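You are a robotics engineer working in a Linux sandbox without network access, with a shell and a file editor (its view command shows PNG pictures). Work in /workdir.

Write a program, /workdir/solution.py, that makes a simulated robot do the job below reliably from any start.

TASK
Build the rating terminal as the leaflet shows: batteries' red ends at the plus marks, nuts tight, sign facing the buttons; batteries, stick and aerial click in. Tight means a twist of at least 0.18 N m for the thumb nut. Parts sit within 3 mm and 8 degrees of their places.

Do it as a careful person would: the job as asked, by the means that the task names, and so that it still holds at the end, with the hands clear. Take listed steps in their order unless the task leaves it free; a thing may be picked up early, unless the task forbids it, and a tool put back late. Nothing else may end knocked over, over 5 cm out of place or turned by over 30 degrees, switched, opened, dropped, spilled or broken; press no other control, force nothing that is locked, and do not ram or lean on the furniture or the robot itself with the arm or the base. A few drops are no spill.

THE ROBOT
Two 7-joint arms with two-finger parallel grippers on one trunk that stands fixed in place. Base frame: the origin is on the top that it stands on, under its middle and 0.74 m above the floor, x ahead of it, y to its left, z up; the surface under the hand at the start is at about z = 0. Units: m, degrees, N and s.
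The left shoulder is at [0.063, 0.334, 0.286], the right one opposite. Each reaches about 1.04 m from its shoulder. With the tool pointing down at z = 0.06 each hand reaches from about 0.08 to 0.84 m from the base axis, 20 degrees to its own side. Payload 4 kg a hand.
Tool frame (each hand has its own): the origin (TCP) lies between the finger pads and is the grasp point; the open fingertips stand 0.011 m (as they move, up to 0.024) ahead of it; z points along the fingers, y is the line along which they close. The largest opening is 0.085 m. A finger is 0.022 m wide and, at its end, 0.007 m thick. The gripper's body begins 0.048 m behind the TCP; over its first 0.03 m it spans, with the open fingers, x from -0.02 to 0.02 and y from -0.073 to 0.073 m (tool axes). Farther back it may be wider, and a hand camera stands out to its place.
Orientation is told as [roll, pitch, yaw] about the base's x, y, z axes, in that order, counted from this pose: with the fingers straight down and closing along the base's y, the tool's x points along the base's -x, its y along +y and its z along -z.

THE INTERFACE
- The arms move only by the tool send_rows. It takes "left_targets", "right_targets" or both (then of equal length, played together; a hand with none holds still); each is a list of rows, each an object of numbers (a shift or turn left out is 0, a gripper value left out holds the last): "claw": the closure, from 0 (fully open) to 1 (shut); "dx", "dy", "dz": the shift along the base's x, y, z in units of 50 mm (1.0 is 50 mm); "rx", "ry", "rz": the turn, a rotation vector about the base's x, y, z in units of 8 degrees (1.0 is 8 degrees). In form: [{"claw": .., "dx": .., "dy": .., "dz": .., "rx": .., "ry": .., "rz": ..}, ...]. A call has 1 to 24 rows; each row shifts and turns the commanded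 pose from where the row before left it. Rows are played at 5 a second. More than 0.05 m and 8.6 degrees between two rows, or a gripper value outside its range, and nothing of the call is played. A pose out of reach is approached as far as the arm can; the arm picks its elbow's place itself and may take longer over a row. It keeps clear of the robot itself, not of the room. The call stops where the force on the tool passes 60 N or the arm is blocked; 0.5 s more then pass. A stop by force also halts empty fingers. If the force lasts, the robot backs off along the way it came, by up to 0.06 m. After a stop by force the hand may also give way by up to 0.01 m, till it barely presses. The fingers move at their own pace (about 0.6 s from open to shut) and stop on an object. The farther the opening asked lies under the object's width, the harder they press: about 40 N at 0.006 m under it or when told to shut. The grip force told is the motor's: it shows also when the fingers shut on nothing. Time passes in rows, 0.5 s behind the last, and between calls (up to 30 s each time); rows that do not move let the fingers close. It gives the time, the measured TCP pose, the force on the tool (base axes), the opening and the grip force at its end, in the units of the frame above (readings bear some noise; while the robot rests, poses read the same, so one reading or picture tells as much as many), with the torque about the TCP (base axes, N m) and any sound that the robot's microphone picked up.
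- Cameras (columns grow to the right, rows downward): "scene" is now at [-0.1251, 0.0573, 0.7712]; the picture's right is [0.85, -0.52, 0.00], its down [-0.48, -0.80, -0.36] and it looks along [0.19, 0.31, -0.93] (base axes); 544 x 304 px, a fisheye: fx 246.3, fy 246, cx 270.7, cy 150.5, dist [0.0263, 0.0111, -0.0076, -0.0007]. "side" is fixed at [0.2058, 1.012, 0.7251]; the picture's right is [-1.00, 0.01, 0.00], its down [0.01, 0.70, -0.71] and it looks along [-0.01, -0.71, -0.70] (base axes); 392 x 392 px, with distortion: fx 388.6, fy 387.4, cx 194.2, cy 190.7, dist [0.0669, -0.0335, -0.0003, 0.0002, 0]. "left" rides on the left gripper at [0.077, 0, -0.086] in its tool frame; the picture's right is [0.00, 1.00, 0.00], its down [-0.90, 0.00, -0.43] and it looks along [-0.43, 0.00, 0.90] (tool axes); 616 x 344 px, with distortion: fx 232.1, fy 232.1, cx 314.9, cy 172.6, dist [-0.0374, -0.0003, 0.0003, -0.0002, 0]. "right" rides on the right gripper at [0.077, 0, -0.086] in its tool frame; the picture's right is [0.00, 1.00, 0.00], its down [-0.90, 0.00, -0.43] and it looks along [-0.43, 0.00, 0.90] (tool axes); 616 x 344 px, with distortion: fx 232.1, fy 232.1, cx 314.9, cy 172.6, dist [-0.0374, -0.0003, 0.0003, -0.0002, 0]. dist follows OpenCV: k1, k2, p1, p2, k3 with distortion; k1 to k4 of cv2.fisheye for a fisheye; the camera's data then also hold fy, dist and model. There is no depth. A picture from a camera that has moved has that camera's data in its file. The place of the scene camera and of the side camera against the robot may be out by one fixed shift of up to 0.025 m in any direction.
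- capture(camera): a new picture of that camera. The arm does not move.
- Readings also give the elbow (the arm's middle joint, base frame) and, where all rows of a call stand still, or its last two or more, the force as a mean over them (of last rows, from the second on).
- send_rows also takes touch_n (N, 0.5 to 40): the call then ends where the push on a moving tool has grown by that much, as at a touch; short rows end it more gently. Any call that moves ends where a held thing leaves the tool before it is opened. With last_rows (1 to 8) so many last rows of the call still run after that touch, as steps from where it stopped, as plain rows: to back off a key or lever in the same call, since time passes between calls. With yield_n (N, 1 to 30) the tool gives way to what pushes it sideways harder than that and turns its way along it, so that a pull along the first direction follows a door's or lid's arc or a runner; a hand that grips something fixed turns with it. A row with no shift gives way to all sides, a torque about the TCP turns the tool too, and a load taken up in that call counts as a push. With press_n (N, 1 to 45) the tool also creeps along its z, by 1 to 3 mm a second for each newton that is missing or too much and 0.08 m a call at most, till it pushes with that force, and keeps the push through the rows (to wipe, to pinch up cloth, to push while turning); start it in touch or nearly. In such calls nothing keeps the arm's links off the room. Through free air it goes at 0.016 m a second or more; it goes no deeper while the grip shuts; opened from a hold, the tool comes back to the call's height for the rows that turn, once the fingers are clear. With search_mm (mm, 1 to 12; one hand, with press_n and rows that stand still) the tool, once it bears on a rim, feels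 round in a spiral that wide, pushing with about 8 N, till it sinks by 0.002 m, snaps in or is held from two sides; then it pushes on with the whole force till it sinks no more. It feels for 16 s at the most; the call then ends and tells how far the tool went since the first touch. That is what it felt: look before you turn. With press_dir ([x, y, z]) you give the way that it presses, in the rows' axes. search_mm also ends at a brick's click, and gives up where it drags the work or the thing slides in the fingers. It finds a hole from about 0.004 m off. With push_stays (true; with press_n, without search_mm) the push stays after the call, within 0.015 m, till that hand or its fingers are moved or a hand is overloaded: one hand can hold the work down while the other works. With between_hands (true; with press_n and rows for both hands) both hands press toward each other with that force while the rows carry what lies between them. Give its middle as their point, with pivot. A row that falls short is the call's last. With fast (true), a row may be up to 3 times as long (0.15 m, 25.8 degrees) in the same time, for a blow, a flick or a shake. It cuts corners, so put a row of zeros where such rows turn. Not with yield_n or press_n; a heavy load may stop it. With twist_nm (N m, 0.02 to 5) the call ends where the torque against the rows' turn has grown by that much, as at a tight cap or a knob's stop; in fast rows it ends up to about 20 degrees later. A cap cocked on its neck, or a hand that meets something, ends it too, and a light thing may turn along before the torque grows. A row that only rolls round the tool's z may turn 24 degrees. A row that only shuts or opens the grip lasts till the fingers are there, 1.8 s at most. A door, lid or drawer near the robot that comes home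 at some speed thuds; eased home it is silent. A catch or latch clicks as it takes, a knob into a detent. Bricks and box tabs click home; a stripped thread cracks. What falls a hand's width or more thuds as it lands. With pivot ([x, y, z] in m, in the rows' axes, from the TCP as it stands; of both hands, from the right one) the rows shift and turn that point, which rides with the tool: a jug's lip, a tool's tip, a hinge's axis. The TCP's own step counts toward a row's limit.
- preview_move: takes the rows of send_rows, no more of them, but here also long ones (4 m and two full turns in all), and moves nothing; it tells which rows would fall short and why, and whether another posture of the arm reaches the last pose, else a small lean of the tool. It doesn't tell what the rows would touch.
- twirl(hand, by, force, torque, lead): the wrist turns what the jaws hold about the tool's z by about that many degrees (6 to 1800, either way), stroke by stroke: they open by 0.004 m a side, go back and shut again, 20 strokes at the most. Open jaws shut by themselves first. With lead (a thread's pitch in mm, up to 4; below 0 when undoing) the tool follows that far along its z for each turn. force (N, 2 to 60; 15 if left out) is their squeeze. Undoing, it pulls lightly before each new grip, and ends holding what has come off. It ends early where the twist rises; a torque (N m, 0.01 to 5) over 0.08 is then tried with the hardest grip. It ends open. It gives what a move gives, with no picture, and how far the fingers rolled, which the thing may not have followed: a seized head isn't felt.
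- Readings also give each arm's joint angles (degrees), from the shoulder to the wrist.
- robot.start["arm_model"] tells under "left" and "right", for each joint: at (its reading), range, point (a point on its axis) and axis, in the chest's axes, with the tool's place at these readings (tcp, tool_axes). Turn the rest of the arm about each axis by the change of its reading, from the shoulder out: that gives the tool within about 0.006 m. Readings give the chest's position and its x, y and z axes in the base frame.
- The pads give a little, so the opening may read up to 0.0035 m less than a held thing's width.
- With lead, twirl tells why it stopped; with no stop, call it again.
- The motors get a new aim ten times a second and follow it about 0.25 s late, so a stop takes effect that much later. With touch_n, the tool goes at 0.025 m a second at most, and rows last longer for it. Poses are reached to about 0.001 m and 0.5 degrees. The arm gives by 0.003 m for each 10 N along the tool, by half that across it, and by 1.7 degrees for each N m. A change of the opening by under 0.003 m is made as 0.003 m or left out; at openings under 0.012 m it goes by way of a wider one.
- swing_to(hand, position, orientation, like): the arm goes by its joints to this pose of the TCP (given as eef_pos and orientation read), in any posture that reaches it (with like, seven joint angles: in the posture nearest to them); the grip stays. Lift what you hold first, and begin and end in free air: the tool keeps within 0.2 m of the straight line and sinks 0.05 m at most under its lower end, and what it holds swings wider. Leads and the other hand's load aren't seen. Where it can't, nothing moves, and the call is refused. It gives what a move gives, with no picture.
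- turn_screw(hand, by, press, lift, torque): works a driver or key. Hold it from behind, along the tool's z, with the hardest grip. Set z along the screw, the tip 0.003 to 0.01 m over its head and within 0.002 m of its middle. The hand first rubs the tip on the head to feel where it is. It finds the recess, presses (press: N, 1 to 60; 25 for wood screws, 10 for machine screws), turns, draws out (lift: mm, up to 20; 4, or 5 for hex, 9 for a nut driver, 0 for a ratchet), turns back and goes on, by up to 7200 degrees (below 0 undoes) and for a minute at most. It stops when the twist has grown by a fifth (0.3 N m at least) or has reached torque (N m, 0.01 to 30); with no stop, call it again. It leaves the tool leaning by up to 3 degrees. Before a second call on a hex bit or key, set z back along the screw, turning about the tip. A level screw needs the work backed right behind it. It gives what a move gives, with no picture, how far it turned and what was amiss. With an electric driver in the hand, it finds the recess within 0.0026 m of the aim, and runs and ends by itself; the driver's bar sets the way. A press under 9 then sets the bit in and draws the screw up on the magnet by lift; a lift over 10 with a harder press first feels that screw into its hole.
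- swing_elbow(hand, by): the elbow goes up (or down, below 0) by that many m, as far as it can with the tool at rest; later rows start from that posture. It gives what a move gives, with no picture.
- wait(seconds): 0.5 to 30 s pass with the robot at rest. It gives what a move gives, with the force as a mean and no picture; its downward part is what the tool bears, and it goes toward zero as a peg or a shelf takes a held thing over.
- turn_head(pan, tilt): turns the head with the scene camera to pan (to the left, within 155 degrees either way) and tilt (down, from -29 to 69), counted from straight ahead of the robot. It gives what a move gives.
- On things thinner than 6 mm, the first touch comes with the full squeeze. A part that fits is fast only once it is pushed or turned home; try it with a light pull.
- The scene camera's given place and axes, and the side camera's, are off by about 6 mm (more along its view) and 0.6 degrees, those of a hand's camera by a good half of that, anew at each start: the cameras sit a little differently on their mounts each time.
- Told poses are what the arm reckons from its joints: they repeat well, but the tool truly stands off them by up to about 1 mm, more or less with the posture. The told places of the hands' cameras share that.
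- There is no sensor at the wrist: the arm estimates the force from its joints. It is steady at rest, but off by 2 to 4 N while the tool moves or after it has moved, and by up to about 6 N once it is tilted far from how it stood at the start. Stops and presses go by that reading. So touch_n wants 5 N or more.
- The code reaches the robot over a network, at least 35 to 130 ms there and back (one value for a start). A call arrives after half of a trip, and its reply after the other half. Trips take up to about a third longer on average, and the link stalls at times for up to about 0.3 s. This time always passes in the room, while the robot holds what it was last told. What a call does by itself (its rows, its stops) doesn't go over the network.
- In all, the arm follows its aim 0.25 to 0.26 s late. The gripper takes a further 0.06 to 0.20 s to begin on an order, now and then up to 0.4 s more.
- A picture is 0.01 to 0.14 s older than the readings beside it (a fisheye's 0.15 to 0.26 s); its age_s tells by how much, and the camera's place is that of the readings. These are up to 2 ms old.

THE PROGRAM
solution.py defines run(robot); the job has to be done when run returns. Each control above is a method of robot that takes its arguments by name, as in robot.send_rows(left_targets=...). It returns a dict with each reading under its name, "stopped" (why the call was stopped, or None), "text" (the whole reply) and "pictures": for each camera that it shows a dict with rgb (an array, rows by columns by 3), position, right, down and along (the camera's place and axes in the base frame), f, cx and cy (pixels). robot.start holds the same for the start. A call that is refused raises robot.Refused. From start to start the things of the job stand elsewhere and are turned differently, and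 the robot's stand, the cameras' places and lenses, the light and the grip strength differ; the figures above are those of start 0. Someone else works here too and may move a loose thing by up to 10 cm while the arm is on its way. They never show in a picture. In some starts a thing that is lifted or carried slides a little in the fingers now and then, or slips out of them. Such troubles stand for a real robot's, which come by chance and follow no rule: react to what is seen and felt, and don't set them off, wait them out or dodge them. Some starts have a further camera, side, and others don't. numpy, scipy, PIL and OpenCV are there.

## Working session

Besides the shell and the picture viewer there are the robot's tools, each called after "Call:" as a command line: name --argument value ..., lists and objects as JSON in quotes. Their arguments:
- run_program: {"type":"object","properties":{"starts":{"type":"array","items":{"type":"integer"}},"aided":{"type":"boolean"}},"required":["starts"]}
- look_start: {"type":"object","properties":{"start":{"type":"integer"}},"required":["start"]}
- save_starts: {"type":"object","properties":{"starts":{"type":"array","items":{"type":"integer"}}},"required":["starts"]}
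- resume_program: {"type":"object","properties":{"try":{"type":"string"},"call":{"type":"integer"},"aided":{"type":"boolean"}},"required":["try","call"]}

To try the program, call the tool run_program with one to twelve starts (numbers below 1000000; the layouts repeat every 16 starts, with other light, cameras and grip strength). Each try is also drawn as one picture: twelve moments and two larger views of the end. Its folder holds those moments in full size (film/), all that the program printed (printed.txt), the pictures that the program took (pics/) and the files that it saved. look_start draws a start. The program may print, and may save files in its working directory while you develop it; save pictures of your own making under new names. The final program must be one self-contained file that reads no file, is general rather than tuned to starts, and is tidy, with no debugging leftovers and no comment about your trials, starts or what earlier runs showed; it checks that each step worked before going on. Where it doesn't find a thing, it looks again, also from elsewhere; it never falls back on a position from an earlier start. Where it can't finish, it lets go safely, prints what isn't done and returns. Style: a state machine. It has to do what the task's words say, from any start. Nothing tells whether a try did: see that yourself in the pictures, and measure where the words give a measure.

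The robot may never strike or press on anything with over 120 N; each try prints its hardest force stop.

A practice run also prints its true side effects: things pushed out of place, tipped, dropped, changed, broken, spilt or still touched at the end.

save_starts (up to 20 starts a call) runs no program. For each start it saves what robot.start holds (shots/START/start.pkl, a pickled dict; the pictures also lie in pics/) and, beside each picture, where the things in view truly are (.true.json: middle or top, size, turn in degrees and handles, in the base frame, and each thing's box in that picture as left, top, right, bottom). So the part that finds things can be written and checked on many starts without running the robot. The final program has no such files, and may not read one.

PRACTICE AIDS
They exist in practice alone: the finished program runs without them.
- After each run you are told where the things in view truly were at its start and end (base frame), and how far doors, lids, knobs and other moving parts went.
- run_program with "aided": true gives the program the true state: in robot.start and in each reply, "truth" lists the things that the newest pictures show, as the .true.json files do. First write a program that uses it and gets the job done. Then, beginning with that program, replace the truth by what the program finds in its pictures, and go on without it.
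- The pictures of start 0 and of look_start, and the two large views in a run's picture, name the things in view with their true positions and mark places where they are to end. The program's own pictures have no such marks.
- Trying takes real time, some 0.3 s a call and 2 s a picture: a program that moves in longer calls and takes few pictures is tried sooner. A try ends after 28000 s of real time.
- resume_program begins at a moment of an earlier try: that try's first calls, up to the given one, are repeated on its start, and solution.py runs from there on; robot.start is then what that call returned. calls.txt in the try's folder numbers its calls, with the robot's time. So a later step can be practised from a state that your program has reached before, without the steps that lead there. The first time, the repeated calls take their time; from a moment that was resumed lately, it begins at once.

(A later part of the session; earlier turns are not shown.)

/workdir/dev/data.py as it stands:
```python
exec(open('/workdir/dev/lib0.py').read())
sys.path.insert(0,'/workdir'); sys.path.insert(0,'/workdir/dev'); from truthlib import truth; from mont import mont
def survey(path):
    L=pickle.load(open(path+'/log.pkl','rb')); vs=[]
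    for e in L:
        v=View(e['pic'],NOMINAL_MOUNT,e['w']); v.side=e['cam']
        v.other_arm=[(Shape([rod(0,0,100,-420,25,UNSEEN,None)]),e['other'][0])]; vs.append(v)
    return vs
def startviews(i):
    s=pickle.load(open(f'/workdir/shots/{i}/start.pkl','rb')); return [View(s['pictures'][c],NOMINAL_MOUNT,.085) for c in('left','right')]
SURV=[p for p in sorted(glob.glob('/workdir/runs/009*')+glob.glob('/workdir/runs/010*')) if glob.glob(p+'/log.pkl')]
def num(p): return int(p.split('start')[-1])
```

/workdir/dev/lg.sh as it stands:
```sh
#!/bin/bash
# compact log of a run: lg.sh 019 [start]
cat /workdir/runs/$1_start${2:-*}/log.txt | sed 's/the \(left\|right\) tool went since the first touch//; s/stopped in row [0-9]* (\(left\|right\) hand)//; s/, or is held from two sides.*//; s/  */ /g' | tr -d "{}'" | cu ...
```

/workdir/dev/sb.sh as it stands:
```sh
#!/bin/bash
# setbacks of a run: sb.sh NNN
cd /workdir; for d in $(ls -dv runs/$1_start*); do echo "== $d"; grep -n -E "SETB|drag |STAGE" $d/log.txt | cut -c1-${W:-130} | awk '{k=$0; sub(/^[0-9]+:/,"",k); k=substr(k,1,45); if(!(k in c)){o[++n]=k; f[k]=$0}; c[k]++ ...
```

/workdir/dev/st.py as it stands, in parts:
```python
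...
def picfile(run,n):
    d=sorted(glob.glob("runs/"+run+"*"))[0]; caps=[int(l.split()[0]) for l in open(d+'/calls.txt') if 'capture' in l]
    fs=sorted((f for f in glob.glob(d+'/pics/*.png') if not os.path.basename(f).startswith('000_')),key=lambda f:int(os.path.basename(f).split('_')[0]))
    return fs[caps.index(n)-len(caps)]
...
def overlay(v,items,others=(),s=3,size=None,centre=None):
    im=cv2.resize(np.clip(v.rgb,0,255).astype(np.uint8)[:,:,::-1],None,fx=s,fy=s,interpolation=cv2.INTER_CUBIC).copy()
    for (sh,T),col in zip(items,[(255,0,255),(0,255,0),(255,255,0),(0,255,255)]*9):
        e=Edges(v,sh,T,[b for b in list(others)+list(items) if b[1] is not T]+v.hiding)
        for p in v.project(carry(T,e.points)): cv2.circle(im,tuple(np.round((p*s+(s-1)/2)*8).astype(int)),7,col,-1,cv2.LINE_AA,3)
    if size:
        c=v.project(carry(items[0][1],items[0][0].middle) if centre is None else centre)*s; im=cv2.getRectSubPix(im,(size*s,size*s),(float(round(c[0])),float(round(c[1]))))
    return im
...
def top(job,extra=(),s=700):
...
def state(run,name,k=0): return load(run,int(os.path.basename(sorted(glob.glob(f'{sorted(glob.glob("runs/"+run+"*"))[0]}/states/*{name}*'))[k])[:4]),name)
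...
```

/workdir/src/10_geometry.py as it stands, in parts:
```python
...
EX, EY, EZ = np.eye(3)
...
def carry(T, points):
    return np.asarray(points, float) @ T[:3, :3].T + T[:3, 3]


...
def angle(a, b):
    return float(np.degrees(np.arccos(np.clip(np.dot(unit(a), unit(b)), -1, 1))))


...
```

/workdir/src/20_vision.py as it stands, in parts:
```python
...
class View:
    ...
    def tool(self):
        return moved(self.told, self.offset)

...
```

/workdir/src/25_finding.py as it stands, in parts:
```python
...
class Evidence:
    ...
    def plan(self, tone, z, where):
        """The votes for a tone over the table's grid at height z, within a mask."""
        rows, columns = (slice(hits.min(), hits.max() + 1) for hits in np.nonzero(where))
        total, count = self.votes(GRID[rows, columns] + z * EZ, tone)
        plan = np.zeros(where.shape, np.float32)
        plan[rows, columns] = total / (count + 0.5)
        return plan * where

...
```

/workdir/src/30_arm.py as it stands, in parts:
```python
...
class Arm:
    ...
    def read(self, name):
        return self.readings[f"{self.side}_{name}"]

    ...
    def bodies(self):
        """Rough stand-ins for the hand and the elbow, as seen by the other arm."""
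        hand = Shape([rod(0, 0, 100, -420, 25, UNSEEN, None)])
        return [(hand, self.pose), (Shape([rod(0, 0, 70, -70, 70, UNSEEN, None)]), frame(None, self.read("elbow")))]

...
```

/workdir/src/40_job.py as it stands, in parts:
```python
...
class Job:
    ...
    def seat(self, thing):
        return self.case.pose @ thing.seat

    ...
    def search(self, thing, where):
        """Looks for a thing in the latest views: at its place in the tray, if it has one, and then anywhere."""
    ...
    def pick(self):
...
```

Call:
run_program --starts '[9,10,14,17,41,42,44,45]' --aided true

```text
start 9: the program ran to its end; ended at 1176 s after 641 calls; force stops 0; side effects: none; picture: runs/032_start9/film.png
truly, at the start (base frame, m): terminal case middle [0.293, 0.235, 0.022], turned 85.0 degrees; switch board middle [0.345, 0.547, 0.02], turned -78.0 degrees; face plate middle [0.164, 0.565, 0.025], turned -169.0 degrees; one-star button middle [0.132, -0.146, 0.016], turned -33.0 degrees; two-star button middle [0.134, 0.033, 0.016], turned 163.0 degrees; three-star button middle [0.386, -0.267, 0.015], turned 64.0 degrees; four-star button middle [0.169, -0.025, 0.02], turned -91.0 degrees; five-star button middle [0.168, -0.075, 0.02], turned -91.0 degrees; counter sign middle [0.333, -0.077, 0.05], turned -91.0 degrees; battery middle [0.198, -0.243, 0.007], turned -153.0 degrees; battery middle [0.257, -0.187, 0.019], turned 174.0 degrees; battery middle [0.169, 0.142, 0.007], turned -20.0 degrees; thumb nut middle [0.277, -0.032, 0.019], turned -91.0 degrees; thumb nut middle [0.276, -0.122, 0.019], turned -91.0 degrees; memory stick middle [0.325, 0.013, 0.025], turned -91.0 degrees; aerial middle [0.322, -0.167, 0.052],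 turned -91.0 degrees
truly, at the end (base frame, m): terminal case middle [0.29, 0.217, 0.022], turned 87.0 degrees; switch board middle [0.324, 0.215, 0.018], turned -93.0 degrees; face plate middle [0.29, 0.218, 0.04], turned 87.0 degrees; one-star button middle [0.319, 0.132, 0.032], turned 117.0 degrees; two-star button middle [0.322, 0.174, 0.032], turned -153.0 degrees; three-star button middle [0.324, 0.216, 0.032], turned 121.0 degrees; four-star button middle [0.327, 0.257, 0.032], turned -94.0 degrees; five-star button middle [0.329, 0.299, 0.032], turned 26.0 degrees; counter sign middle [0.246, 0.22, 0.073], turned 87.0 degrees; battery middle [0.258, 0.286, 0.019], turned 86.0 degrees; battery middle [0.254, 0.219, 0.019], turned 87.0 degrees; battery middle [0.25, 0.152, 0.019], turned 87.0 degrees; thumb nut middle [0.261, 0.332, 0.041], turned 114.0 degrees; thumb nut middle [0.247, 0.106, 0.041], turned -59.0 degrees; memory stick middle [0.24, 0.153, 0.06], turned 87.0 degrees; aerial middle [0.249, 0.287, 0.078], turned -50.0 degrees
The terminal is built.
fitted 15 time 1176.3

start 10: the program ran to its end; ended at 1355 s after 738 calls; force stops 0; side effects: none; picture: runs/032_start10/film.png
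truly, at the start (base frame, m): terminal case middle [0.227, 0.257, 0.022], turned 92.0 degrees; switch board middle [0.391, 0.559, 0.02], turned -91.0 degrees; face plate middle [0.201, 0.577, 0.024], turned -4.0 degrees; one-star button middle [0.084, -0.132, 0.015], turned -138.0 degrees; two-star button middle [0.153, 0.065, 0.02], turned -87.0 degrees; three-star button middle [0.096, -0.22, 0.015], turned -17.0 degrees; four-star button middle [0.155, 0.015, 0.02], turned -87.0 degrees; five-star button middle [0.158, -0.035, 0.02], turned -87.0 degrees; counter sign middle [0.323, -0.026, 0.05], turned -87.0 degrees; battery middle [0.274, -0.252, 0.007], turned -175.0 degrees; battery middle [0.07, -0.045, 0.007], turned 81.0 degrees; battery middle [0.271, -0.143, 0.019], turned 45.0 degrees; thumb nut middle [0.261, 0.05, 0.019], turned 58.0 degrees; thumb nut middle [0.259, -0.045, 0.019], turned 63.0 degrees; memory stick middle [0.308, 0.063, 0.025], turned -87.0 degrees; aerial middle [0.318, -0.117, 0.052], turned -87.0 degrees
truly, at the end (base frame, m): terminal case middle [0.288, 0.267, 0.022], turned 66.0 degrees; switch board middle [0.319, 0.254, 0.018], turned -114.0 degrees; face plate middle [0.288, 0.267, 0.04], turned 66.0 degrees; one-star button middle [0.285, 0.177, 0.032], turned -117.0 degrees; two-star button middle [0.302, 0.215, 0.032], turned -110.0 degrees; three-star button middle [0.319, 0.254, 0.032], turned -85.0 degrees; four-star button middle [0.336, 0.292, 0.032], turned -111.0 degrees; five-star button middle [0.353, 0.331, 0.032], turned 114.0 degrees; counter sign middle [0.325, -0.03, 0.057], turned -86.0 degrees; battery middle [0.228, 0.221, 0.019], turned 66.0 degrees; battery middle [0.282, 0.343, 0.019], turned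 66.0 degrees; battery middle [0.255, 0.282, 0.019], turned 66.0 degrees; thumb nut middle [0.301, 0.385, 0.041], turned 61.0 degrees; thumb nut middle [0.209, 0.179, 0.041], turned 28.0 degrees; memory stick middle [0.306, 0.092, 0.021], turned 7.0 degrees; aerial middle [0.32, -0.114, 0.052], turned -86.0 degrees
Not done: memory stick, aerial, sign (no grasp takes the memory stick further).
fitted 12 time 1354.7

start 14: the program ran to its end; ended at 1796 s after 1097 calls; force stops 0; side effects: none; picture: runs/032_start14/film.png
truly, at the start (base frame, m): terminal case middle [0.252, 0.167, 0.022], turned -91.0 degrees; switch board middle [0.362, 0.482, 0.02], turned -85.0 degrees; face plate middle [0.235, 0.471, 0.024], turned -85.0 degrees; one-star button middle [0.21, -0.26, 0.016], turned 8.0 degrees; two-star button middle [0.039, 0.121, 0.015], turned 122.0 degrees; three-star button middle [0.178, -0.323, 0.015], turned -170.0 degrees; four-star button middle [0.215, -0.075, 0.02], turned -90.0 degrees; five-star button middle [0.07, -0.128, 0.015], turned 123.0 degrees; counter sign middle [0.38, -0.125, 0.05], turned -90.0 degrees; battery middle [0.455, -0.133, 0.007], turned -131.0 degrees; battery middle [0.467, -0.08, 0.007], turned 67.0 degrees; battery middle [0.128, -0.093, 0.007], turned 104.0 degrees; thumb nut middle [0.317, -0.065, 0.019], turned 11.0 degrees; thumb nut middle [0.291, -0.214, 0.019], turned 92.0 degrees; memory stick middle [0.37, -0.035, 0.025], turned -90.0 degrees; aerial middle [0.37, -0.215, 0.052], turned -90.0 degrees
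truly, at the end (base frame, m): terminal case middle [0.253, 0.166, 0.022], turned -91.0 degrees; switch board middle [0.218, 0.167, 0.018], turned -91.0 degrees; face plate middle [0.253, 0.167, 0.04], turned -90.0 degrees; one-star button middle [0.219, 0.251, 0.032], turned -110.0 degrees; two-star button middle [0.219, 0.209, 0.032], turned 107.0 degrees; three-star button middle [0.218, 0.167, 0.032], turned 54.0 degrees; four-star button middle [0.218, 0.125, 0.032], turned -76.0 degrees; five-star button middle [0.217, 0.083, 0.032], turned 152.0 degrees; counter sign middle [0.371, -0.372, 0.038], turned 51.0 degrees; battery middle [0.289, 0.166, 0.02], turned -90.0 degrees; battery middle [0.288, 0.099, 0.019], turned -92.0 degrees; battery middle [0.289, 0.233, 0.019], turned -91.0 degrees; thumb nut middle [0.29, 0.279, 0.041], turned 24.0 degrees; thumb nut middle [0.287, 0.053, 0.041], turned 97.0 degrees; memory stick middle [0.299, 0.234, 0.06], turned -89.0 degrees; aerial middle [0.298, 0.099, 0.078], turned -45.0 degrees
Not done: sign (the sign was not found).
fitted 14 time 1795.8

start 17: the program ran to its end; ended at 1794 s after 908 calls; force stops 0; side effects: none; picture: runs/032_start17/film.png
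truly, at the start (base frame, m): terminal case middle [0.245, 0.266, 0.022], turned -88.0 degrees; switch board middle [0.308, 0.558, 0.02], turned -116.0 degrees; face plate middle [0.203, 0.642, 0.024], turned -112.0 degrees; one-star button middle [0.083, -0.002, 0.015], turned 107.0 degrees; two-star button middle [0.226, 0.083, 0.02], turned -93.0 degrees; three-star button middle [0.101, -0.161, 0.015], turned -85.0 degrees; four-star button middle [0.224, 0.033, 0.02], turned -93.0 degrees; five-star button middle [0.222, -0.017, 0.02], turned -93.0 degrees; counter sign middle [0.386, -0.024, 0.05], turned -93.0 degrees; battery middle [0.122, 0.116, 0.007], turned -52.0 degrees; battery middle [0.455, -0.046, 0.007], turned 30.0 degrees; battery middle [0.345, 0.069, 0.019], turned -97.0 degrees; thumb nut middle [0.296, 0.056, 0.019], turned -142.0 degrees; thumb nut middle [0.232, -0.11, 0.019], turned -101.0 degrees; memory stick middle [0.381, 0.066, 0.025], turned -93.0 degrees; aerial middle [0.372, -0.114, 0.052], turned -93.0 degrees
truly, at the end (base frame, m): terminal case middle [0.184, 0.299, 0.022], turned -129.0 degrees; switch board middle [0.158, 0.32, 0.018], turned -129.0 degrees; face plate middle [0.184, 0.298, 0.04], turned -130.0 degrees; one-star button middle [0.211, 0.385, 0.032], turned 31.0 degrees; two-star button middle [0.184, 0.353, 0.032], turned -132.0 degrees; three-star button middle [0.157, 0.321, 0.032], turned 101.0 degrees; four-star button middle [0.131, 0.288, 0.032], turned -118.0 degrees; five-star button middle [0.104, 0.255, 0.032], turned -120.0 degrees; counter sign middle [0.296, 0.131, 0.05], turned -16.0 degrees; battery middle [0.212, 0.276, 0.02], turned -131.0 degrees; battery middle [0.17, 0.224, 0.019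], turned -130.0 degrees; battery middle [0.255, 0.328, 0.019], turned -130.0 degrees; thumb nut middle [0.284, 0.363, 0.041], turned 22.0 degrees; thumb nut middle [0.141, 0.189, 0.041], turned -155.0 degrees; memory stick middle [0.262, 0.32, 0.06], turned -130.0 degrees; aerial middle [0.238, 0.226, 0.006], turned -4.0 degrees
Not done: aerial, sign (no grasp takes the aerial further).
fitted 13 time 1793.8

start 41: the program ran to its end; ended at 1563 s after 1010 calls; force stops 0; side effects: none; picture: runs/032_start41/film.png
truly, at the start (base frame, m): terminal case middle [0.293, 0.235, 0.022], turned 85.0 degrees; switch board middle [0.345, 0.547, 0.02], turned -78.0 degrees; face plate middle [0.163, 0.565, 0.025], turned -169.0 degrees; one-star button middle [0.132, -0.146, 0.016], turned -33.0 degrees; two-star button middle [0.134, 0.033, 0.016], turned 163.0 degrees; three-star button middle [0.386, -0.266, 0.015], turned 64.0 degrees; four-star button middle [0.169, -0.025, 0.02], turned -91.0 degrees; five-star button middle [0.168, -0.075, 0.02], turned -91.0 degrees; counter sign middle [0.333, -0.077, 0.05], turned -91.0 degrees; battery middle [0.198, -0.243, 0.007], turned -153.0 degrees; battery middle [0.257, -0.187, 0.019], turned 174.0 degrees; battery middle [0.169, 0.142, 0.007], turned -20.0 degrees; thumb nut middle [0.277, -0.031, 0.019], turned -91.0 degrees; thumb nut middle [0.276, -0.121, 0.019], turned -91.0 degrees; memory stick middle [0.325, 0.013, 0.025], turned -91.0 degrees; aerial middle [0.322, -0.167, 0.052], turned -91.0 degrees
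truly, at the end (base frame, m): terminal case middle [0.292, 0.235, 0.022], turned 86.0 degrees; switch board middle [0.326, 0.232, 0.018], turned -94.0 degrees; face plate middle [0.292, 0.235, 0.04], turned 86.0 degrees; one-star button middle [0.32, 0.148, 0.032], turned 116.0 degrees; two-star button middle [0.323, 0.191, 0.032], turned -140.0 degrees; three-star button middle [0.326, 0.233, 0.032], turned 120.0 degrees; four-star button middle [0.33, 0.274, 0.032], turned -80.0 degrees; five-star button middle [0.333, 0.316, 0.032], turned -65.0 degrees; counter sign middle [0.333, -0.077, 0.05], turned -91.0 degrees; battery middle [0.257, 0.237, 0.019], turned 86.0 degrees; battery middle [0.251, 0.171, 0.019], turned 84.0 degrees; battery middle [0.262, 0.304, 0.019], turned 85.0 degrees; thumb nut middle [0.165, 0.339, 0.012], turned -151.0 degrees; thumb nut middle [0.248, 0.125, 0.041], turned -75.0 degrees; memory stick middle [0.325, 0.013, 0.025], turned -91.0 degrees; aerial middle [0.322, -0.167, 0.052], turned -91.0 degrees
Not done: thumb nut, memory stick, aerial, sign (None).
fitted 11 time 1563.4

start 42: the program ran to its end; ended at 1200 s after 627 calls; force stops 0; side effects: none; picture: runs/032_start42/film.png
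truly, at the start (base frame, m): terminal case middle [0.227, 0.257, 0.022], turned 91.0 degrees; switch board middle [0.391, 0.559, 0.02], turned -91.0 degrees; face plate middle [0.201, 0.577, 0.024], turned -4.0 degrees; one-star button middle [0.084, -0.132, 0.015], turned -138.0 degrees; two-star button middle [0.153, 0.065, 0.02], turned -87.0 degrees; three-star button middle [0.096, -0.22, 0.015], turned -17.0 degrees; four-star button middle [0.155, 0.015, 0.02], turned -87.0 degrees; five-star button middle [0.158, -0.035, 0.02], turned -87.0 degrees; counter sign middle [0.323, -0.026, 0.05], turned -87.0 degrees; battery middle [0.274, -0.252, 0.007], turned -175.0 degrees; battery middle [0.07, -0.045, 0.007], turned 81.0 degrees; battery middle [0.271, -0.143, 0.019], turned 45.0 degrees; thumb nut middle [0.261, 0.049, 0.019], turned 58.0 degrees; thumb nut middle [0.259, -0.045, 0.019], turned 63.0 degrees; memory stick middle [0.308, 0.063, 0.025], turned -87.0 degrees; aerial middle [0.318, -0.117, 0.052], turned -87.0 degrees
truly, at the end (base frame, m): terminal case middle [0.289, 0.264, 0.022], turned 68.0 degrees; switch board middle [0.32, 0.252, 0.018], turned -112.0 degrees; face plate middle [0.289, 0.265, 0.04], turned 68.0 degrees; one-star button middle [0.288, 0.174, 0.032], turned -115.0 degrees; two-star button middle [0.305, 0.213, 0.032], turned -112.0 degrees; three-star button middle [0.32, 0.252, 0.032], turned -84.0 degrees; four-star button middle [0.336, 0.291, 0.032], turned -109.0 degrees; five-star button middle [0.352, 0.33, 0.032], turned -108.0 degrees; counter sign middle [0.247, 0.281, 0.074], turned 68.0 degrees; battery middle [0.23, 0.215, 0.019], turned 68.0 degrees; battery middle [0.281, 0.34, 0.019], turned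 67.0 degrees; battery middle [0.256, 0.277, 0.019], turned 67.0 degrees; thumb nut middle [0.298, 0.382, 0.041], turned 44.0 degrees; thumb nut middle [0.213, 0.173, 0.041], turned 32.0 degrees; memory stick middle [0.221, 0.22, 0.06], turned -112.0 degrees; aerial middle [0.272, 0.344, 0.078], turned 57.0 degrees
The terminal is built.
fitted 15 time 1200.2

start 44: the program ran to its end; ended at 1301 s after 685 calls; force stops 0; side effects: none; picture: runs/032_start44/film.png
truly, at the start (base frame, m): terminal case middle [0.255, 0.341, 0.022], turned 180.0 degrees; switch board middle [0.265, 0.623, 0.02], turned -91.0 degrees; face plate middle [0.097, 0.599, 0.024], turned -75.0 degrees; one-star button middle [0.215, 0.025, 0.02], turned -90.0 degrees; two-star button middle [0.205, 0.217, 0.015], turned -27.0 degrees; three-star button middle [0.121, -0.041, 0.015], turned 144.0 degrees; four-star button middle [0.135, 0.187, 0.015], turned -16.0 degrees; five-star button middle [0.035, 0.079, 0.015], turned -98.0 degrees; counter sign middle [0.38, 0.075, 0.05], turned -90.0 degrees; battery middle [0.253, -0.09, 0.007], turned 42.0 degrees; battery middle [0.425, 0.103, 0.007], turned 106.0 degrees; battery middle [0.441, -0.023, 0.007], turned 30.0 degrees; thumb nut middle [0.323, 0.095, 0.019], turned 21.0 degrees; thumb nut middle [0.306, -0.022, 0.019], turned 116.0 degrees; memory stick middle [0.37, 0.165, 0.025], turned -90.0 degrees; aerial middle [0.37, -0.015, 0.052], turned -90.0 degrees
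truly, at the end (base frame, m): terminal case middle [0.305, 0.341, 0.022], turned -157.0 degrees; switch board middle [0.291, 0.372, 0.018], turned 23.0 degrees; face plate middle [0.305, 0.342, 0.04], turned -157.0 degrees; one-star button middle [0.368, 0.405, 0.032], turned 9.0 degrees; two-star button middle [0.329, 0.389, 0.032], turned -71.0 degrees; three-star button middle [0.291, 0.372, 0.032], turned -102.0 degrees; four-star button middle [0.252, 0.355, 0.032], turned 38.0 degrees; five-star button middle [0.214, 0.339, 0.032], turned 136.0 degrees; counter sign middle [0.324, 0.298, 0.073], turned -157.0 degrees; battery middle [0.381, 0.334, 0.019], turned -158.0 degrees; battery middle [0.258, 0.281, 0.019], turned -158.0 degrees; battery middle [0.319, 0.308, 0.019], turned -157.0 degrees; thumb nut middle [0.423, 0.353, 0.041], turned 69.0 degrees; thumb nut middle [0.215, 0.263, 0.041], turned -176.0 degrees; memory stick middle [0.384, 0.326, 0.06], turned -156.0 degrees; aerial middle [0.261, 0.273, 0.078], turned -66.0 degrees
The terminal is built.
fitted 15 time 1300.8

start 45: the program ran to its end; ended at 1638 s after 929 calls; force stops 0; side effects: none; picture: runs/032_start45/film.png
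truly, at the start (base frame, m): terminal case middle [0.281, 0.27, 0.022], turned -84.0 degrees; switch board middle [0.321, 0.584, 0.02], turned -98.0 degrees; face plate middle [0.195, 0.601, 0.024], turned -98.0 degrees; one-star button middle [0.233, -0.101, 0.02], turned -90.0 degrees; two-star button middle [0.064, 0.191, 0.015], turned -125.0 degrees; three-star button middle [0.122, -0.09, 0.015], turned -127.0 degrees; four-star button middle [0.234, -0.001, 0.02], turned -90.0 degrees; five-star button middle [0.043, 0.097, 0.015], turned -51.0 degrees; counter sign middle [0.398, -0.052, 0.05], turned -90.0 degrees; battery middle [0.471, 0.058, 0.007], turned 94.0 degrees; battery middle [0.158, -0.191, 0.007], turned -127.0 degrees; battery middle [0.152, 0.077, 0.007], turned -126.0 degrees; thumb nut middle [0.348, 0.086, 0.012], turned 179.0 degrees; thumb nut middle [0.341, -0.097, 0.019], turned -90.0 degrees; memory stick middle [0.389, 0.038, 0.025], turned -90.0 degrees; aerial middle [0.388, -0.142, 0.052], turned -90.0 degrees
truly, at the end (base frame, m): terminal case middle [0.28, 0.271, 0.022], turned -84.0 degrees; switch board middle [0.246, 0.267, 0.018], turned -84.0 degrees; face plate middle [0.28, 0.271, 0.04], turned -84.0 degrees; one-star button middle [0.236, 0.351, 0.032], turned 142.0 degrees; two-star button middle [0.241, 0.309, 0.032], turned 151.0 degrees; three-star button middle [0.246, 0.267, 0.032], turned -106.0 degrees; four-star button middle [0.251, 0.226, 0.032], turned -84.0 degrees; five-star button middle [0.255, 0.184, 0.032], turned -74.0 degrees; counter sign middle [0.324, 0.277, 0.073], turned -84.0 degrees; battery middle [0.323, 0.208, 0.019], turned -85.0 degrees; battery middle [0.316, 0.275, 0.019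], turned -82.0 degrees; battery middle [0.308, 0.341, 0.019], turned -82.0 degrees; thumb nut middle [0.328, 0.162, 0.041], turned -67.0 degrees; thumb nut middle [0.303, 0.387, 0.041], turned -90.0 degrees; memory stick middle [0.318, 0.344, 0.06], turned -83.0 degrees; aerial middle [0.334, 0.21, 0.078], turned -54.0 degrees
The terminal is built.
fitted 15 time 1637.7
```

```bash
cd /workdir; W=125 dev/sb.sh 032
```

```text
== runs/032_start9
1x 107:  !! SETBACK the switch board did not go in
1x 258:     drag right [ -0.8  -16.33] 1.5 room 0.003 0.02
== runs/032_start10
1x 13:  !! SETBACK the case was not found
1x 277:     drag right [62.03 10.79] -25.8 room -0.019 0.019
1x 312:  !! SETBACK stopped in row 1 (right hand): the held thing left the tool; the commanded pose is now the measured one
13x 317:  !! SETBACK no grasp takes the memory stick further
1x 362:  !! SETBACK the fingers met something on the way to the memory stick
== runs/032_start14
2x 324:  !! SETBACK the right arm fell short
1x 337:  !! SETBACK the sign is not in the hand
12x 341:  !! SETBACK the sign was not found
== runs/032_start17
1x 242:     drag right [ 9.7 -2.2] -7.6 room -0.006 0.015
1x 341:  !! SETBACK stopped in row 24 (right hand): the held thing left the tool; the commanded pose is now the measured one
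12x 347:  !! SETBACK no grasp takes the aerial further
2x 418:  !! SETBACK the aerial was not found
== runs/032_start41
1x 14:  !! SETBACK the case was not found
1x 251:  !! SETBACK the thumb nut is not in the hand
2x 284:     move right STAGE [420.  -32.   12.8] cost 10.8 tilt 45,45 open 38,38 [   0.56   71.72 -147.89]
13x 299:     move left STAGE [420.  -32.   12.8] cost 2.4 tilt 6,0 open 26,26 [   0.51   41.33 -104.84]
== runs/032_start42
1x 272:     drag right [59.93 10.32] -25.8 room -0.018 0.017
== runs/032_start44
1x 20:  !! SETBACK the case was not found
1x 103:     move right STAGE [492. 100.   7.] cost 8.6 tilt 1,0 open 61,61 [ 0.61 54.61 45.13]
1x 289:     drag right [49.46  1.03] 24.7 room -0.066 0.019
== runs/032_start45
1x 162:  !! SETBACK the right arm has no way there
3x 283:     move left STAGE [408.  352.   12.8] cost 2.7 tilt 1,0 open 38,38 [ 0.35 20.73 86.78]
2x 331:     move left STAGE [492.    4.   12.8] cost 3.0 tilt 1,15 open 26,26 [   0.48   26.27 -116.36]
1x 367:     move right STAGE [492.    4.   12.8] cost 3.9 tilt 15,0 open 26,26 [  0.55  46.12 142.29]
1x 378:     move left STAGE [492.   4.   7.] cost 11.8 tilt 44,45 open 38,38 [ 0.34 41.75  3.94]
```

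```bash
cd /workdir; W=190 dev/lg.sh 032 10 | grep -v "swing [lr]" | grep -A42 -m1 "approach memory"; echo; W=190 dev/lg.sh 032 42 | grep -v "swing [lr]\|fit#" | grep -A25 -m1 "approach memory"
```

```text
[581 t=1138.4] approach memory stick 
[588 t=1144.6] pick [307.31 62.16 24.74] tip1 | memory stick [0.7 0.8 0.3] t0 
 move right seat cost 0.0 tilt 1,0 open 21,21 [ 0.59 56.74 -7.99]
 #594 1152.0 r 1  z 49.4 F [1.5, 1.5, -0.4] w 0.0093 39.5
 fit#595 held q=0.58 d [ 0.4 0. -0. ] [ 0. 0.6 -0.1]
 fit#595 held q=0.68 d [ 0.8 -0.1 0.6] [ 0.2 -0.8 -0.1]
 fit#598 held q=0.10 d [-0.2 -0.3 -0.2] [ 0.7 -0.3 -0.7]
 fit#598 held q=0.14 d [-0.5 -0.1 -0.3] [ 2.2 -1.3 -0.5]
 #600 1157.0 r 6  z 99.5 F [1.1, 0.1, -0.8] w 0.0 29.0 : the held thing left the tool; the commanded pose is now the measured one
 !! SETBACK : the held thing left the tool; the commanded pose is now the measured one
[600 t=1157.0] recover 
 #601 1158.7 r wait seconds: 1 z 99.4 F [1.5, -0.2, -1.2] w 0.0 28.5
[603 t=1161.2] seek memory stick 
[609 t=1168.3] approach memory stick 
 !! SETBACK no grasp takes the memory stick further
[609 t=1168.3] recover 
[609 t=1168.3] seek memory stick 
[615 t=1176.9] approach memory stick 
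 !! SETBACK no grasp takes the memory stick further
[615 t=1176.9] recover 
[615 t=1176.9] seek memory stick 
[623 t=1186.8] approach memory stick 
 !! SETBACK no grasp takes the memory stick further
[623 t=1186.8] recover 
[623 t=1186.8] seek memory stick 
[629 t=1196.2] approach memory stick 
 !! SETBACK no grasp takes the memory stick further
[629 t=1196.2] recover 
[629 t=1196.2] seek memory stick 
[635 t=1203.6] approach memory stick 
 !! SETBACK no grasp takes the memory stick further
[635 t=1203.6] recover 
[635 t=1203.6] seek memory stick 
[641 t=1212.2] approach memory stick 
 !! SETBACK no grasp takes the memory stick further
[641 t=1212.2] recover 
[641 t=1212.2] seek memory stick 
[647 t=1219.7] approach memory stick 
 !! SETBACK no grasp takes the memory stick further
[655 t=1233.7] recover 
[656 t=1236.2] seek memory stick 
[664 t=1246.0] approach memory stick 
 !! SETBACK no grasp takes the memory stick further

[519 t=1056.3] approach memory stick 
[526 t=1063.2] pick [307.28 63.62 24.27] tip0 | memory stick [ 0.7 -0.6 0.7] t0 
 move right seat cost 0.0 tilt 0,0 open 21,21 [ 0.59 56.9 -8.49]
 #532 1070.8 r 1  z 48.4 F [-1.6, -1.9, 1.6] w 0.0087 40.5
[542 t=1078.3] insert short 10.0
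 #543 1080.3 r 10 touch_n: 6 z 89.6 F [0.6, -0.7, 1.6] w 0.0087 40.9 : TOUCH
 #544 1081.5 r 3 press_n: 7 z 89.6 F [1.5, -1.6, 5.9] w 0.0087 40.6
 #545 1098.3 r 3 press_n: 10, search_mm: 3.5 z 88.2 F [-1.0, 4.2, 9.2] w 0.0087 41.1 : [0.0047, -0.0071, -0.0016]
 #546 1099.9 r 5 press_n: 25 z 83.6 F [-2.4, -0.9, 23.5] w 0.0087 40.7 heard: snap
[549 t=1102.2] release short -0.4
[552 t=1105.6] approach aerial 
[559 t=1111.1] pick [ 317.46 -115.91 51.36] tip0 | aerial [ 0.5 -1.1 0.6] t0 
 move right seat cost 1.2 tilt 15,15 open 25,25 [ 0.67 62.27 -115.11]
 #565 1117.5 r 1  z 51.0 F [0.4, -1.7, 0.7] w 0.0128 41.2
[575 t=1128.3] insert short 9.9
 #576 1130.5 r 10 touch_n: 6 z 85.2 F [-1.4, -1.5, 0.4] w 0.0128 40.4 : TOUCH
 #577 1131.6 r 3 press_n: 7 z 85.2 F [-2.8, -3.4, 7.2] w 0.0128 41.1
 #578 1134.8 r 3 press_n: 10, search_mm: 3.5 z 78.4 F [-0.1, -1.4, 1.8] w 0.0128 41.2 : [0.0015, -0.0002, -0.0067] : it sank and bears again
 #579 1136.4 r 5 press_n: 25 z 77.0 F [-3.1, -12.8, 24.1] w 0.0128 41.0 heard: snap
[582 t=1138.8] release short -1.8
[585 t=1142.1] approach sign 
[596 t=1160.0] pick [322.65 -26.23 49.46] tip0 | counter sign [0.3 0.2 0.5] t0 
 move right seat cost 0.3 tilt 0,0 open 16,16 [ 0.65 70.04 -4.78]
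 #602 1166.8 r 1  z 88.3 F [-1.1, -1.6, -0.3] w 0.0041 36.3
[615 t=1181.6] insert short 16.9
 #616 1185.0 r 14 touch_n: 6 z 112.7 F [-0.5, -0.6, 5.2] w 0.0041 37.0
```

```bash
cd /workdir; cat > dev/nv.py <<'E'
# look at a 'no grasp' state: nv.py run k   (k-th recover state)
import sys; A=sys.argv[:]
exec(open('/workdir/dev/st.py').read())
rows=[]
for run,k in zip(A[1::2],A[2::2]):
    job=state(run,'recover',int(k)); t=job.part; t.pose=None
    P=job.search(t,job.table); print(run,t.name,t.last_seen,None if P is None else (carry(P,t.shape.middle)*1e3,round(angle(P[:3,2],EZ))),len(job.views))
    c=t.last_seen if P is None else carry(P,t.shape.middle)
    ims=[overlay(v,[(t.shape,P)] if P is not None else [],job.bodies(t),s=3,size=130,centre=c) for v in (job.views*2)[:2]]
    ims.append(cv2.resize(top(job,[(t.shape,P)] if P is not None else []),(634,390),interpolation=cv2.INTER_AREA)); rows.append(np.hstack(ims))
    if P is not None:
        t.pose=P; t.tries=0
        try: m=job.plan(); print('  ',m.arm.side,'seat' if np.allclose(m.goal,job.seat(t)) else m.goal[:3,3],round(m.cost,1),m.hold.width,round(angle(m.pick.tool[:3,2],-EZ)))
        except Setback as e: print('  ',e)
cv2.imwrite('/tmp/a.png',np.vstack(rows))
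E
OMP_NUM_THREADS=1 python dev/nv.py 032_start10 4 032_start17 3;  W=200 dev/lg.sh 032 17 | grep -v "swing [lr]" | sed -n '/approach aerial/,$p' | head -16 | cut -c1-170
```

```text
032_start10 memory stick [0.3  0.1  0.02] (array([302.92,  99.08,  21.01]), 90) 2
   no grasp takes the memory stick further
032_start17 aerial [ 0.22 -0.05  0.01] (array([215.81, -45.17,   6.27]), 90) 2
   no grasp takes the aerial further
[587 t=1155.6] approach aerial 
[599 t=1170.6] pick [ 370.92 -113.48 51.07] tip0 | aerial [1.1 0.5 0.9] t0 
 move right seat cost 0.0 tilt 0,0 open 25,25 [ 0.58 54.7 3.08]
 #605 1177.0 r 1  z 48.5 F [-0.7, -0.8, 0.3] w 0.0129 43.9
 fit#606 held q=0.61 d [-0.6 -0. 0. ] [0.4 0.1 0. ]
 fit#606 held q=0.67 d [ 0.3 -0.1 1.1] [ 0.4 2.9 -0. ]
 fit#609 held q=0.16 d [-0. -0. 0.1] [-0.3 -0.3 0. ]
 fit#609 held q=0.52 d [-0.9 -0.1 -0.2] [ 0.3 -42.5 0.3]
 #611 1187.3 r 24  z 106.2 F [0.7, -0.1, -1.1] w 0.0 33.7 : the held thing left the tool; the commanded pose is now the measured one
 !! SETBACK : the held thing left the tool; the commanded pose is now the measured one
[611 t=1187.3] recover 
 #612 1188.9 r wait seconds: 1 z 106.1 F [1.2, -0.8, -0.3] w 0.0 34.0
[614 t=1191.8] seek aerial 
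 cpu 18
[620 t=1196.9] approach aerial 
 !! SETBACK no grasp takes the aerial further
```

View /tmp/a.png

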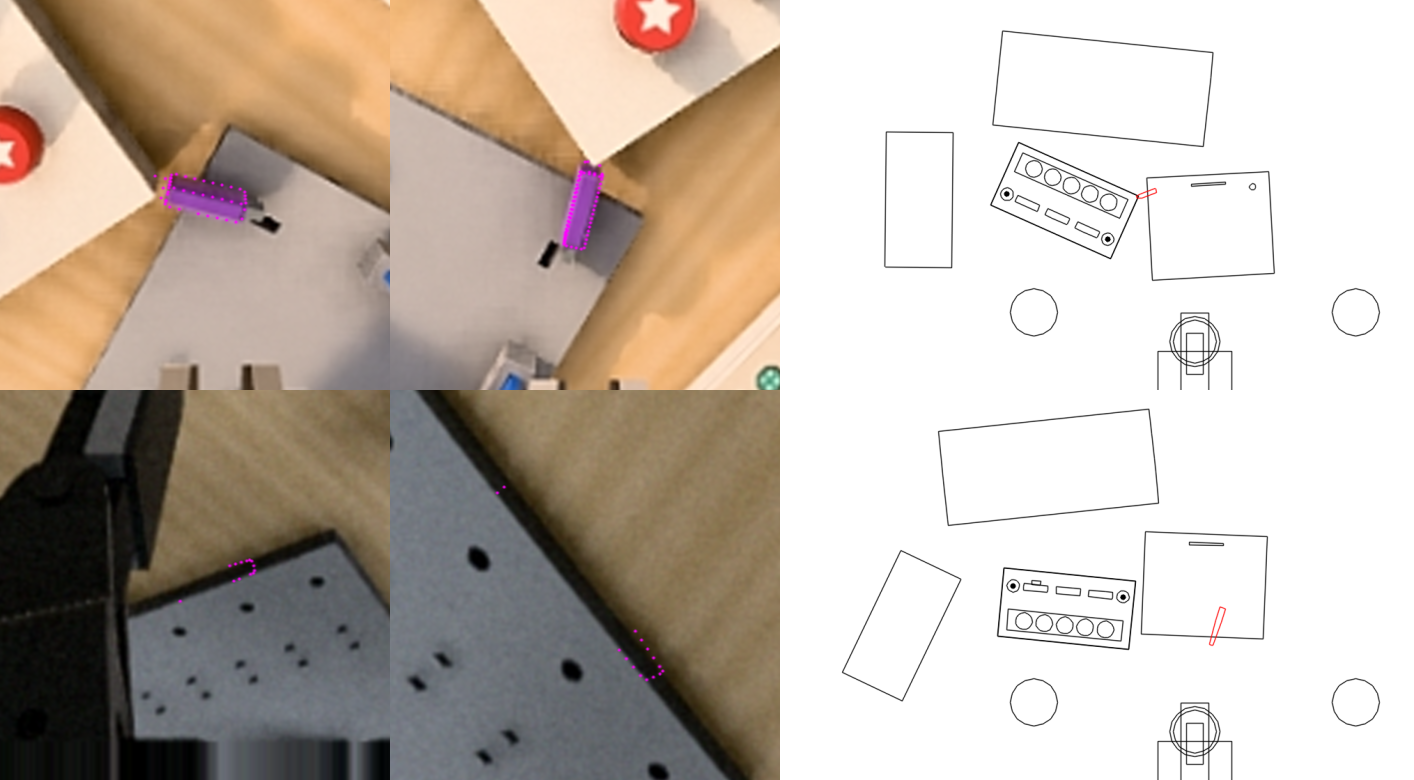

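```bash
cd /workdir; W=200 dev/lg.sh 032 14 | grep -v "swing [lr]" | sed -n '/approach sign/,$p' | head -24 | cut -c1-170; cat > /tmp/q.py <<'E'
exec(open('/workdir/dev/st.py').read())
rows=[]
for run,ns in (('032_start10',(595,598,606)),('032_start17',(606,609,617))):
    rows.append(np.hstack([cv2.imread(picfile(run,min((c for c in [int(l.split()[0]) for l in open(f'runs/{run}/calls.txt') if 'capture' in l] if c>=n)))) for n in ns]))
cv2.imwrite('/tmp/a.png',np.vstack(rows))
E
OMP_NUM_THREADS=1 python /tmp/q.py
```

```text
[561 t=1147.0] approach sign 
[569 t=1152.8] pick [ 379.42 -122.9 49.85] tip1 | counter sign [ 0.6 -2.1 0.1] t0 
 move right seat cost 0.1 tilt 1,0 open 16,16 [ 0.57 56.95 25.45]
 #575 1159.9 r 1  z 89.2 F [0.5, 0.3, 0.4] w 0.004 40.9
 fit#576 held q=0.64 d [0.1 0. 0. ] [-0.2 0.5 0.1]
 fit#576 held q=0.66 d [ 2.4 -0.1 0.2] [0.2 0.2 0.7]
 fit#579 held q=0.79 d [ 0.2 -0.1 0.5] [-0.3 0.3 -0.4]
 fit#582 held q=0.79 d [-0.1 -0.1 0.1] [-0.1 0.8 0.1]
 fit#582 guide q=0.96 d [-0.3 0.3 -0.1] [-0. -0.1 -0.1]
 fit#584 held q=0.75 d [ 0.9 -0. 1.3] [-0.2 1.6 0.1]
 fit#584 guide q=0.95 d [ 0.3 -0.2 -0.1] [-0.1 -0.1 -0. ]
 !! SETBACK the right arm fell short
[586 t=1169.6] recover 
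 #590 1173.7 r wait seconds: 1 z 136.3 F [-0.3, 3.2, 3.8] w 0.004 41.0
 fit#594 held q=0.85 d [-0.2 0.1 -0.3] [ 0.9 -0.6 0.2]
 fit#598 held q=0.81 d [0.4 0.1 0.9] [ 0.9 1.4 -0.3]
 fit#598 guide q=0.96 d [-0.2 0.1 -0.1] [-0.1 -0.1 0. ]
 fit#600 held q=0.84 d [0.1 0. 0.3] [-0. 0.6 -0.4]
 fit#600 guide q=0.93 d [-0.1 0.2 -0.1] [-0.1 -0.1 -0. ]
 !! SETBACK the right arm fell short
[602 t=1194.3] recover 
 #606 1198.4 r wait seconds: 1 z 138.5 F [0.1, 4.7, 5.2] w 0.004 40.5
 #609 1204.8 r swing_to hand: right, position: [0.45952021729643217, -0.3608850154868387, 0.3309714568239178], orientation: [0.0, 0.0, -170.00000000019], like: [0.0, 10.0
 !! SETBACK the sign is not in the hand
```

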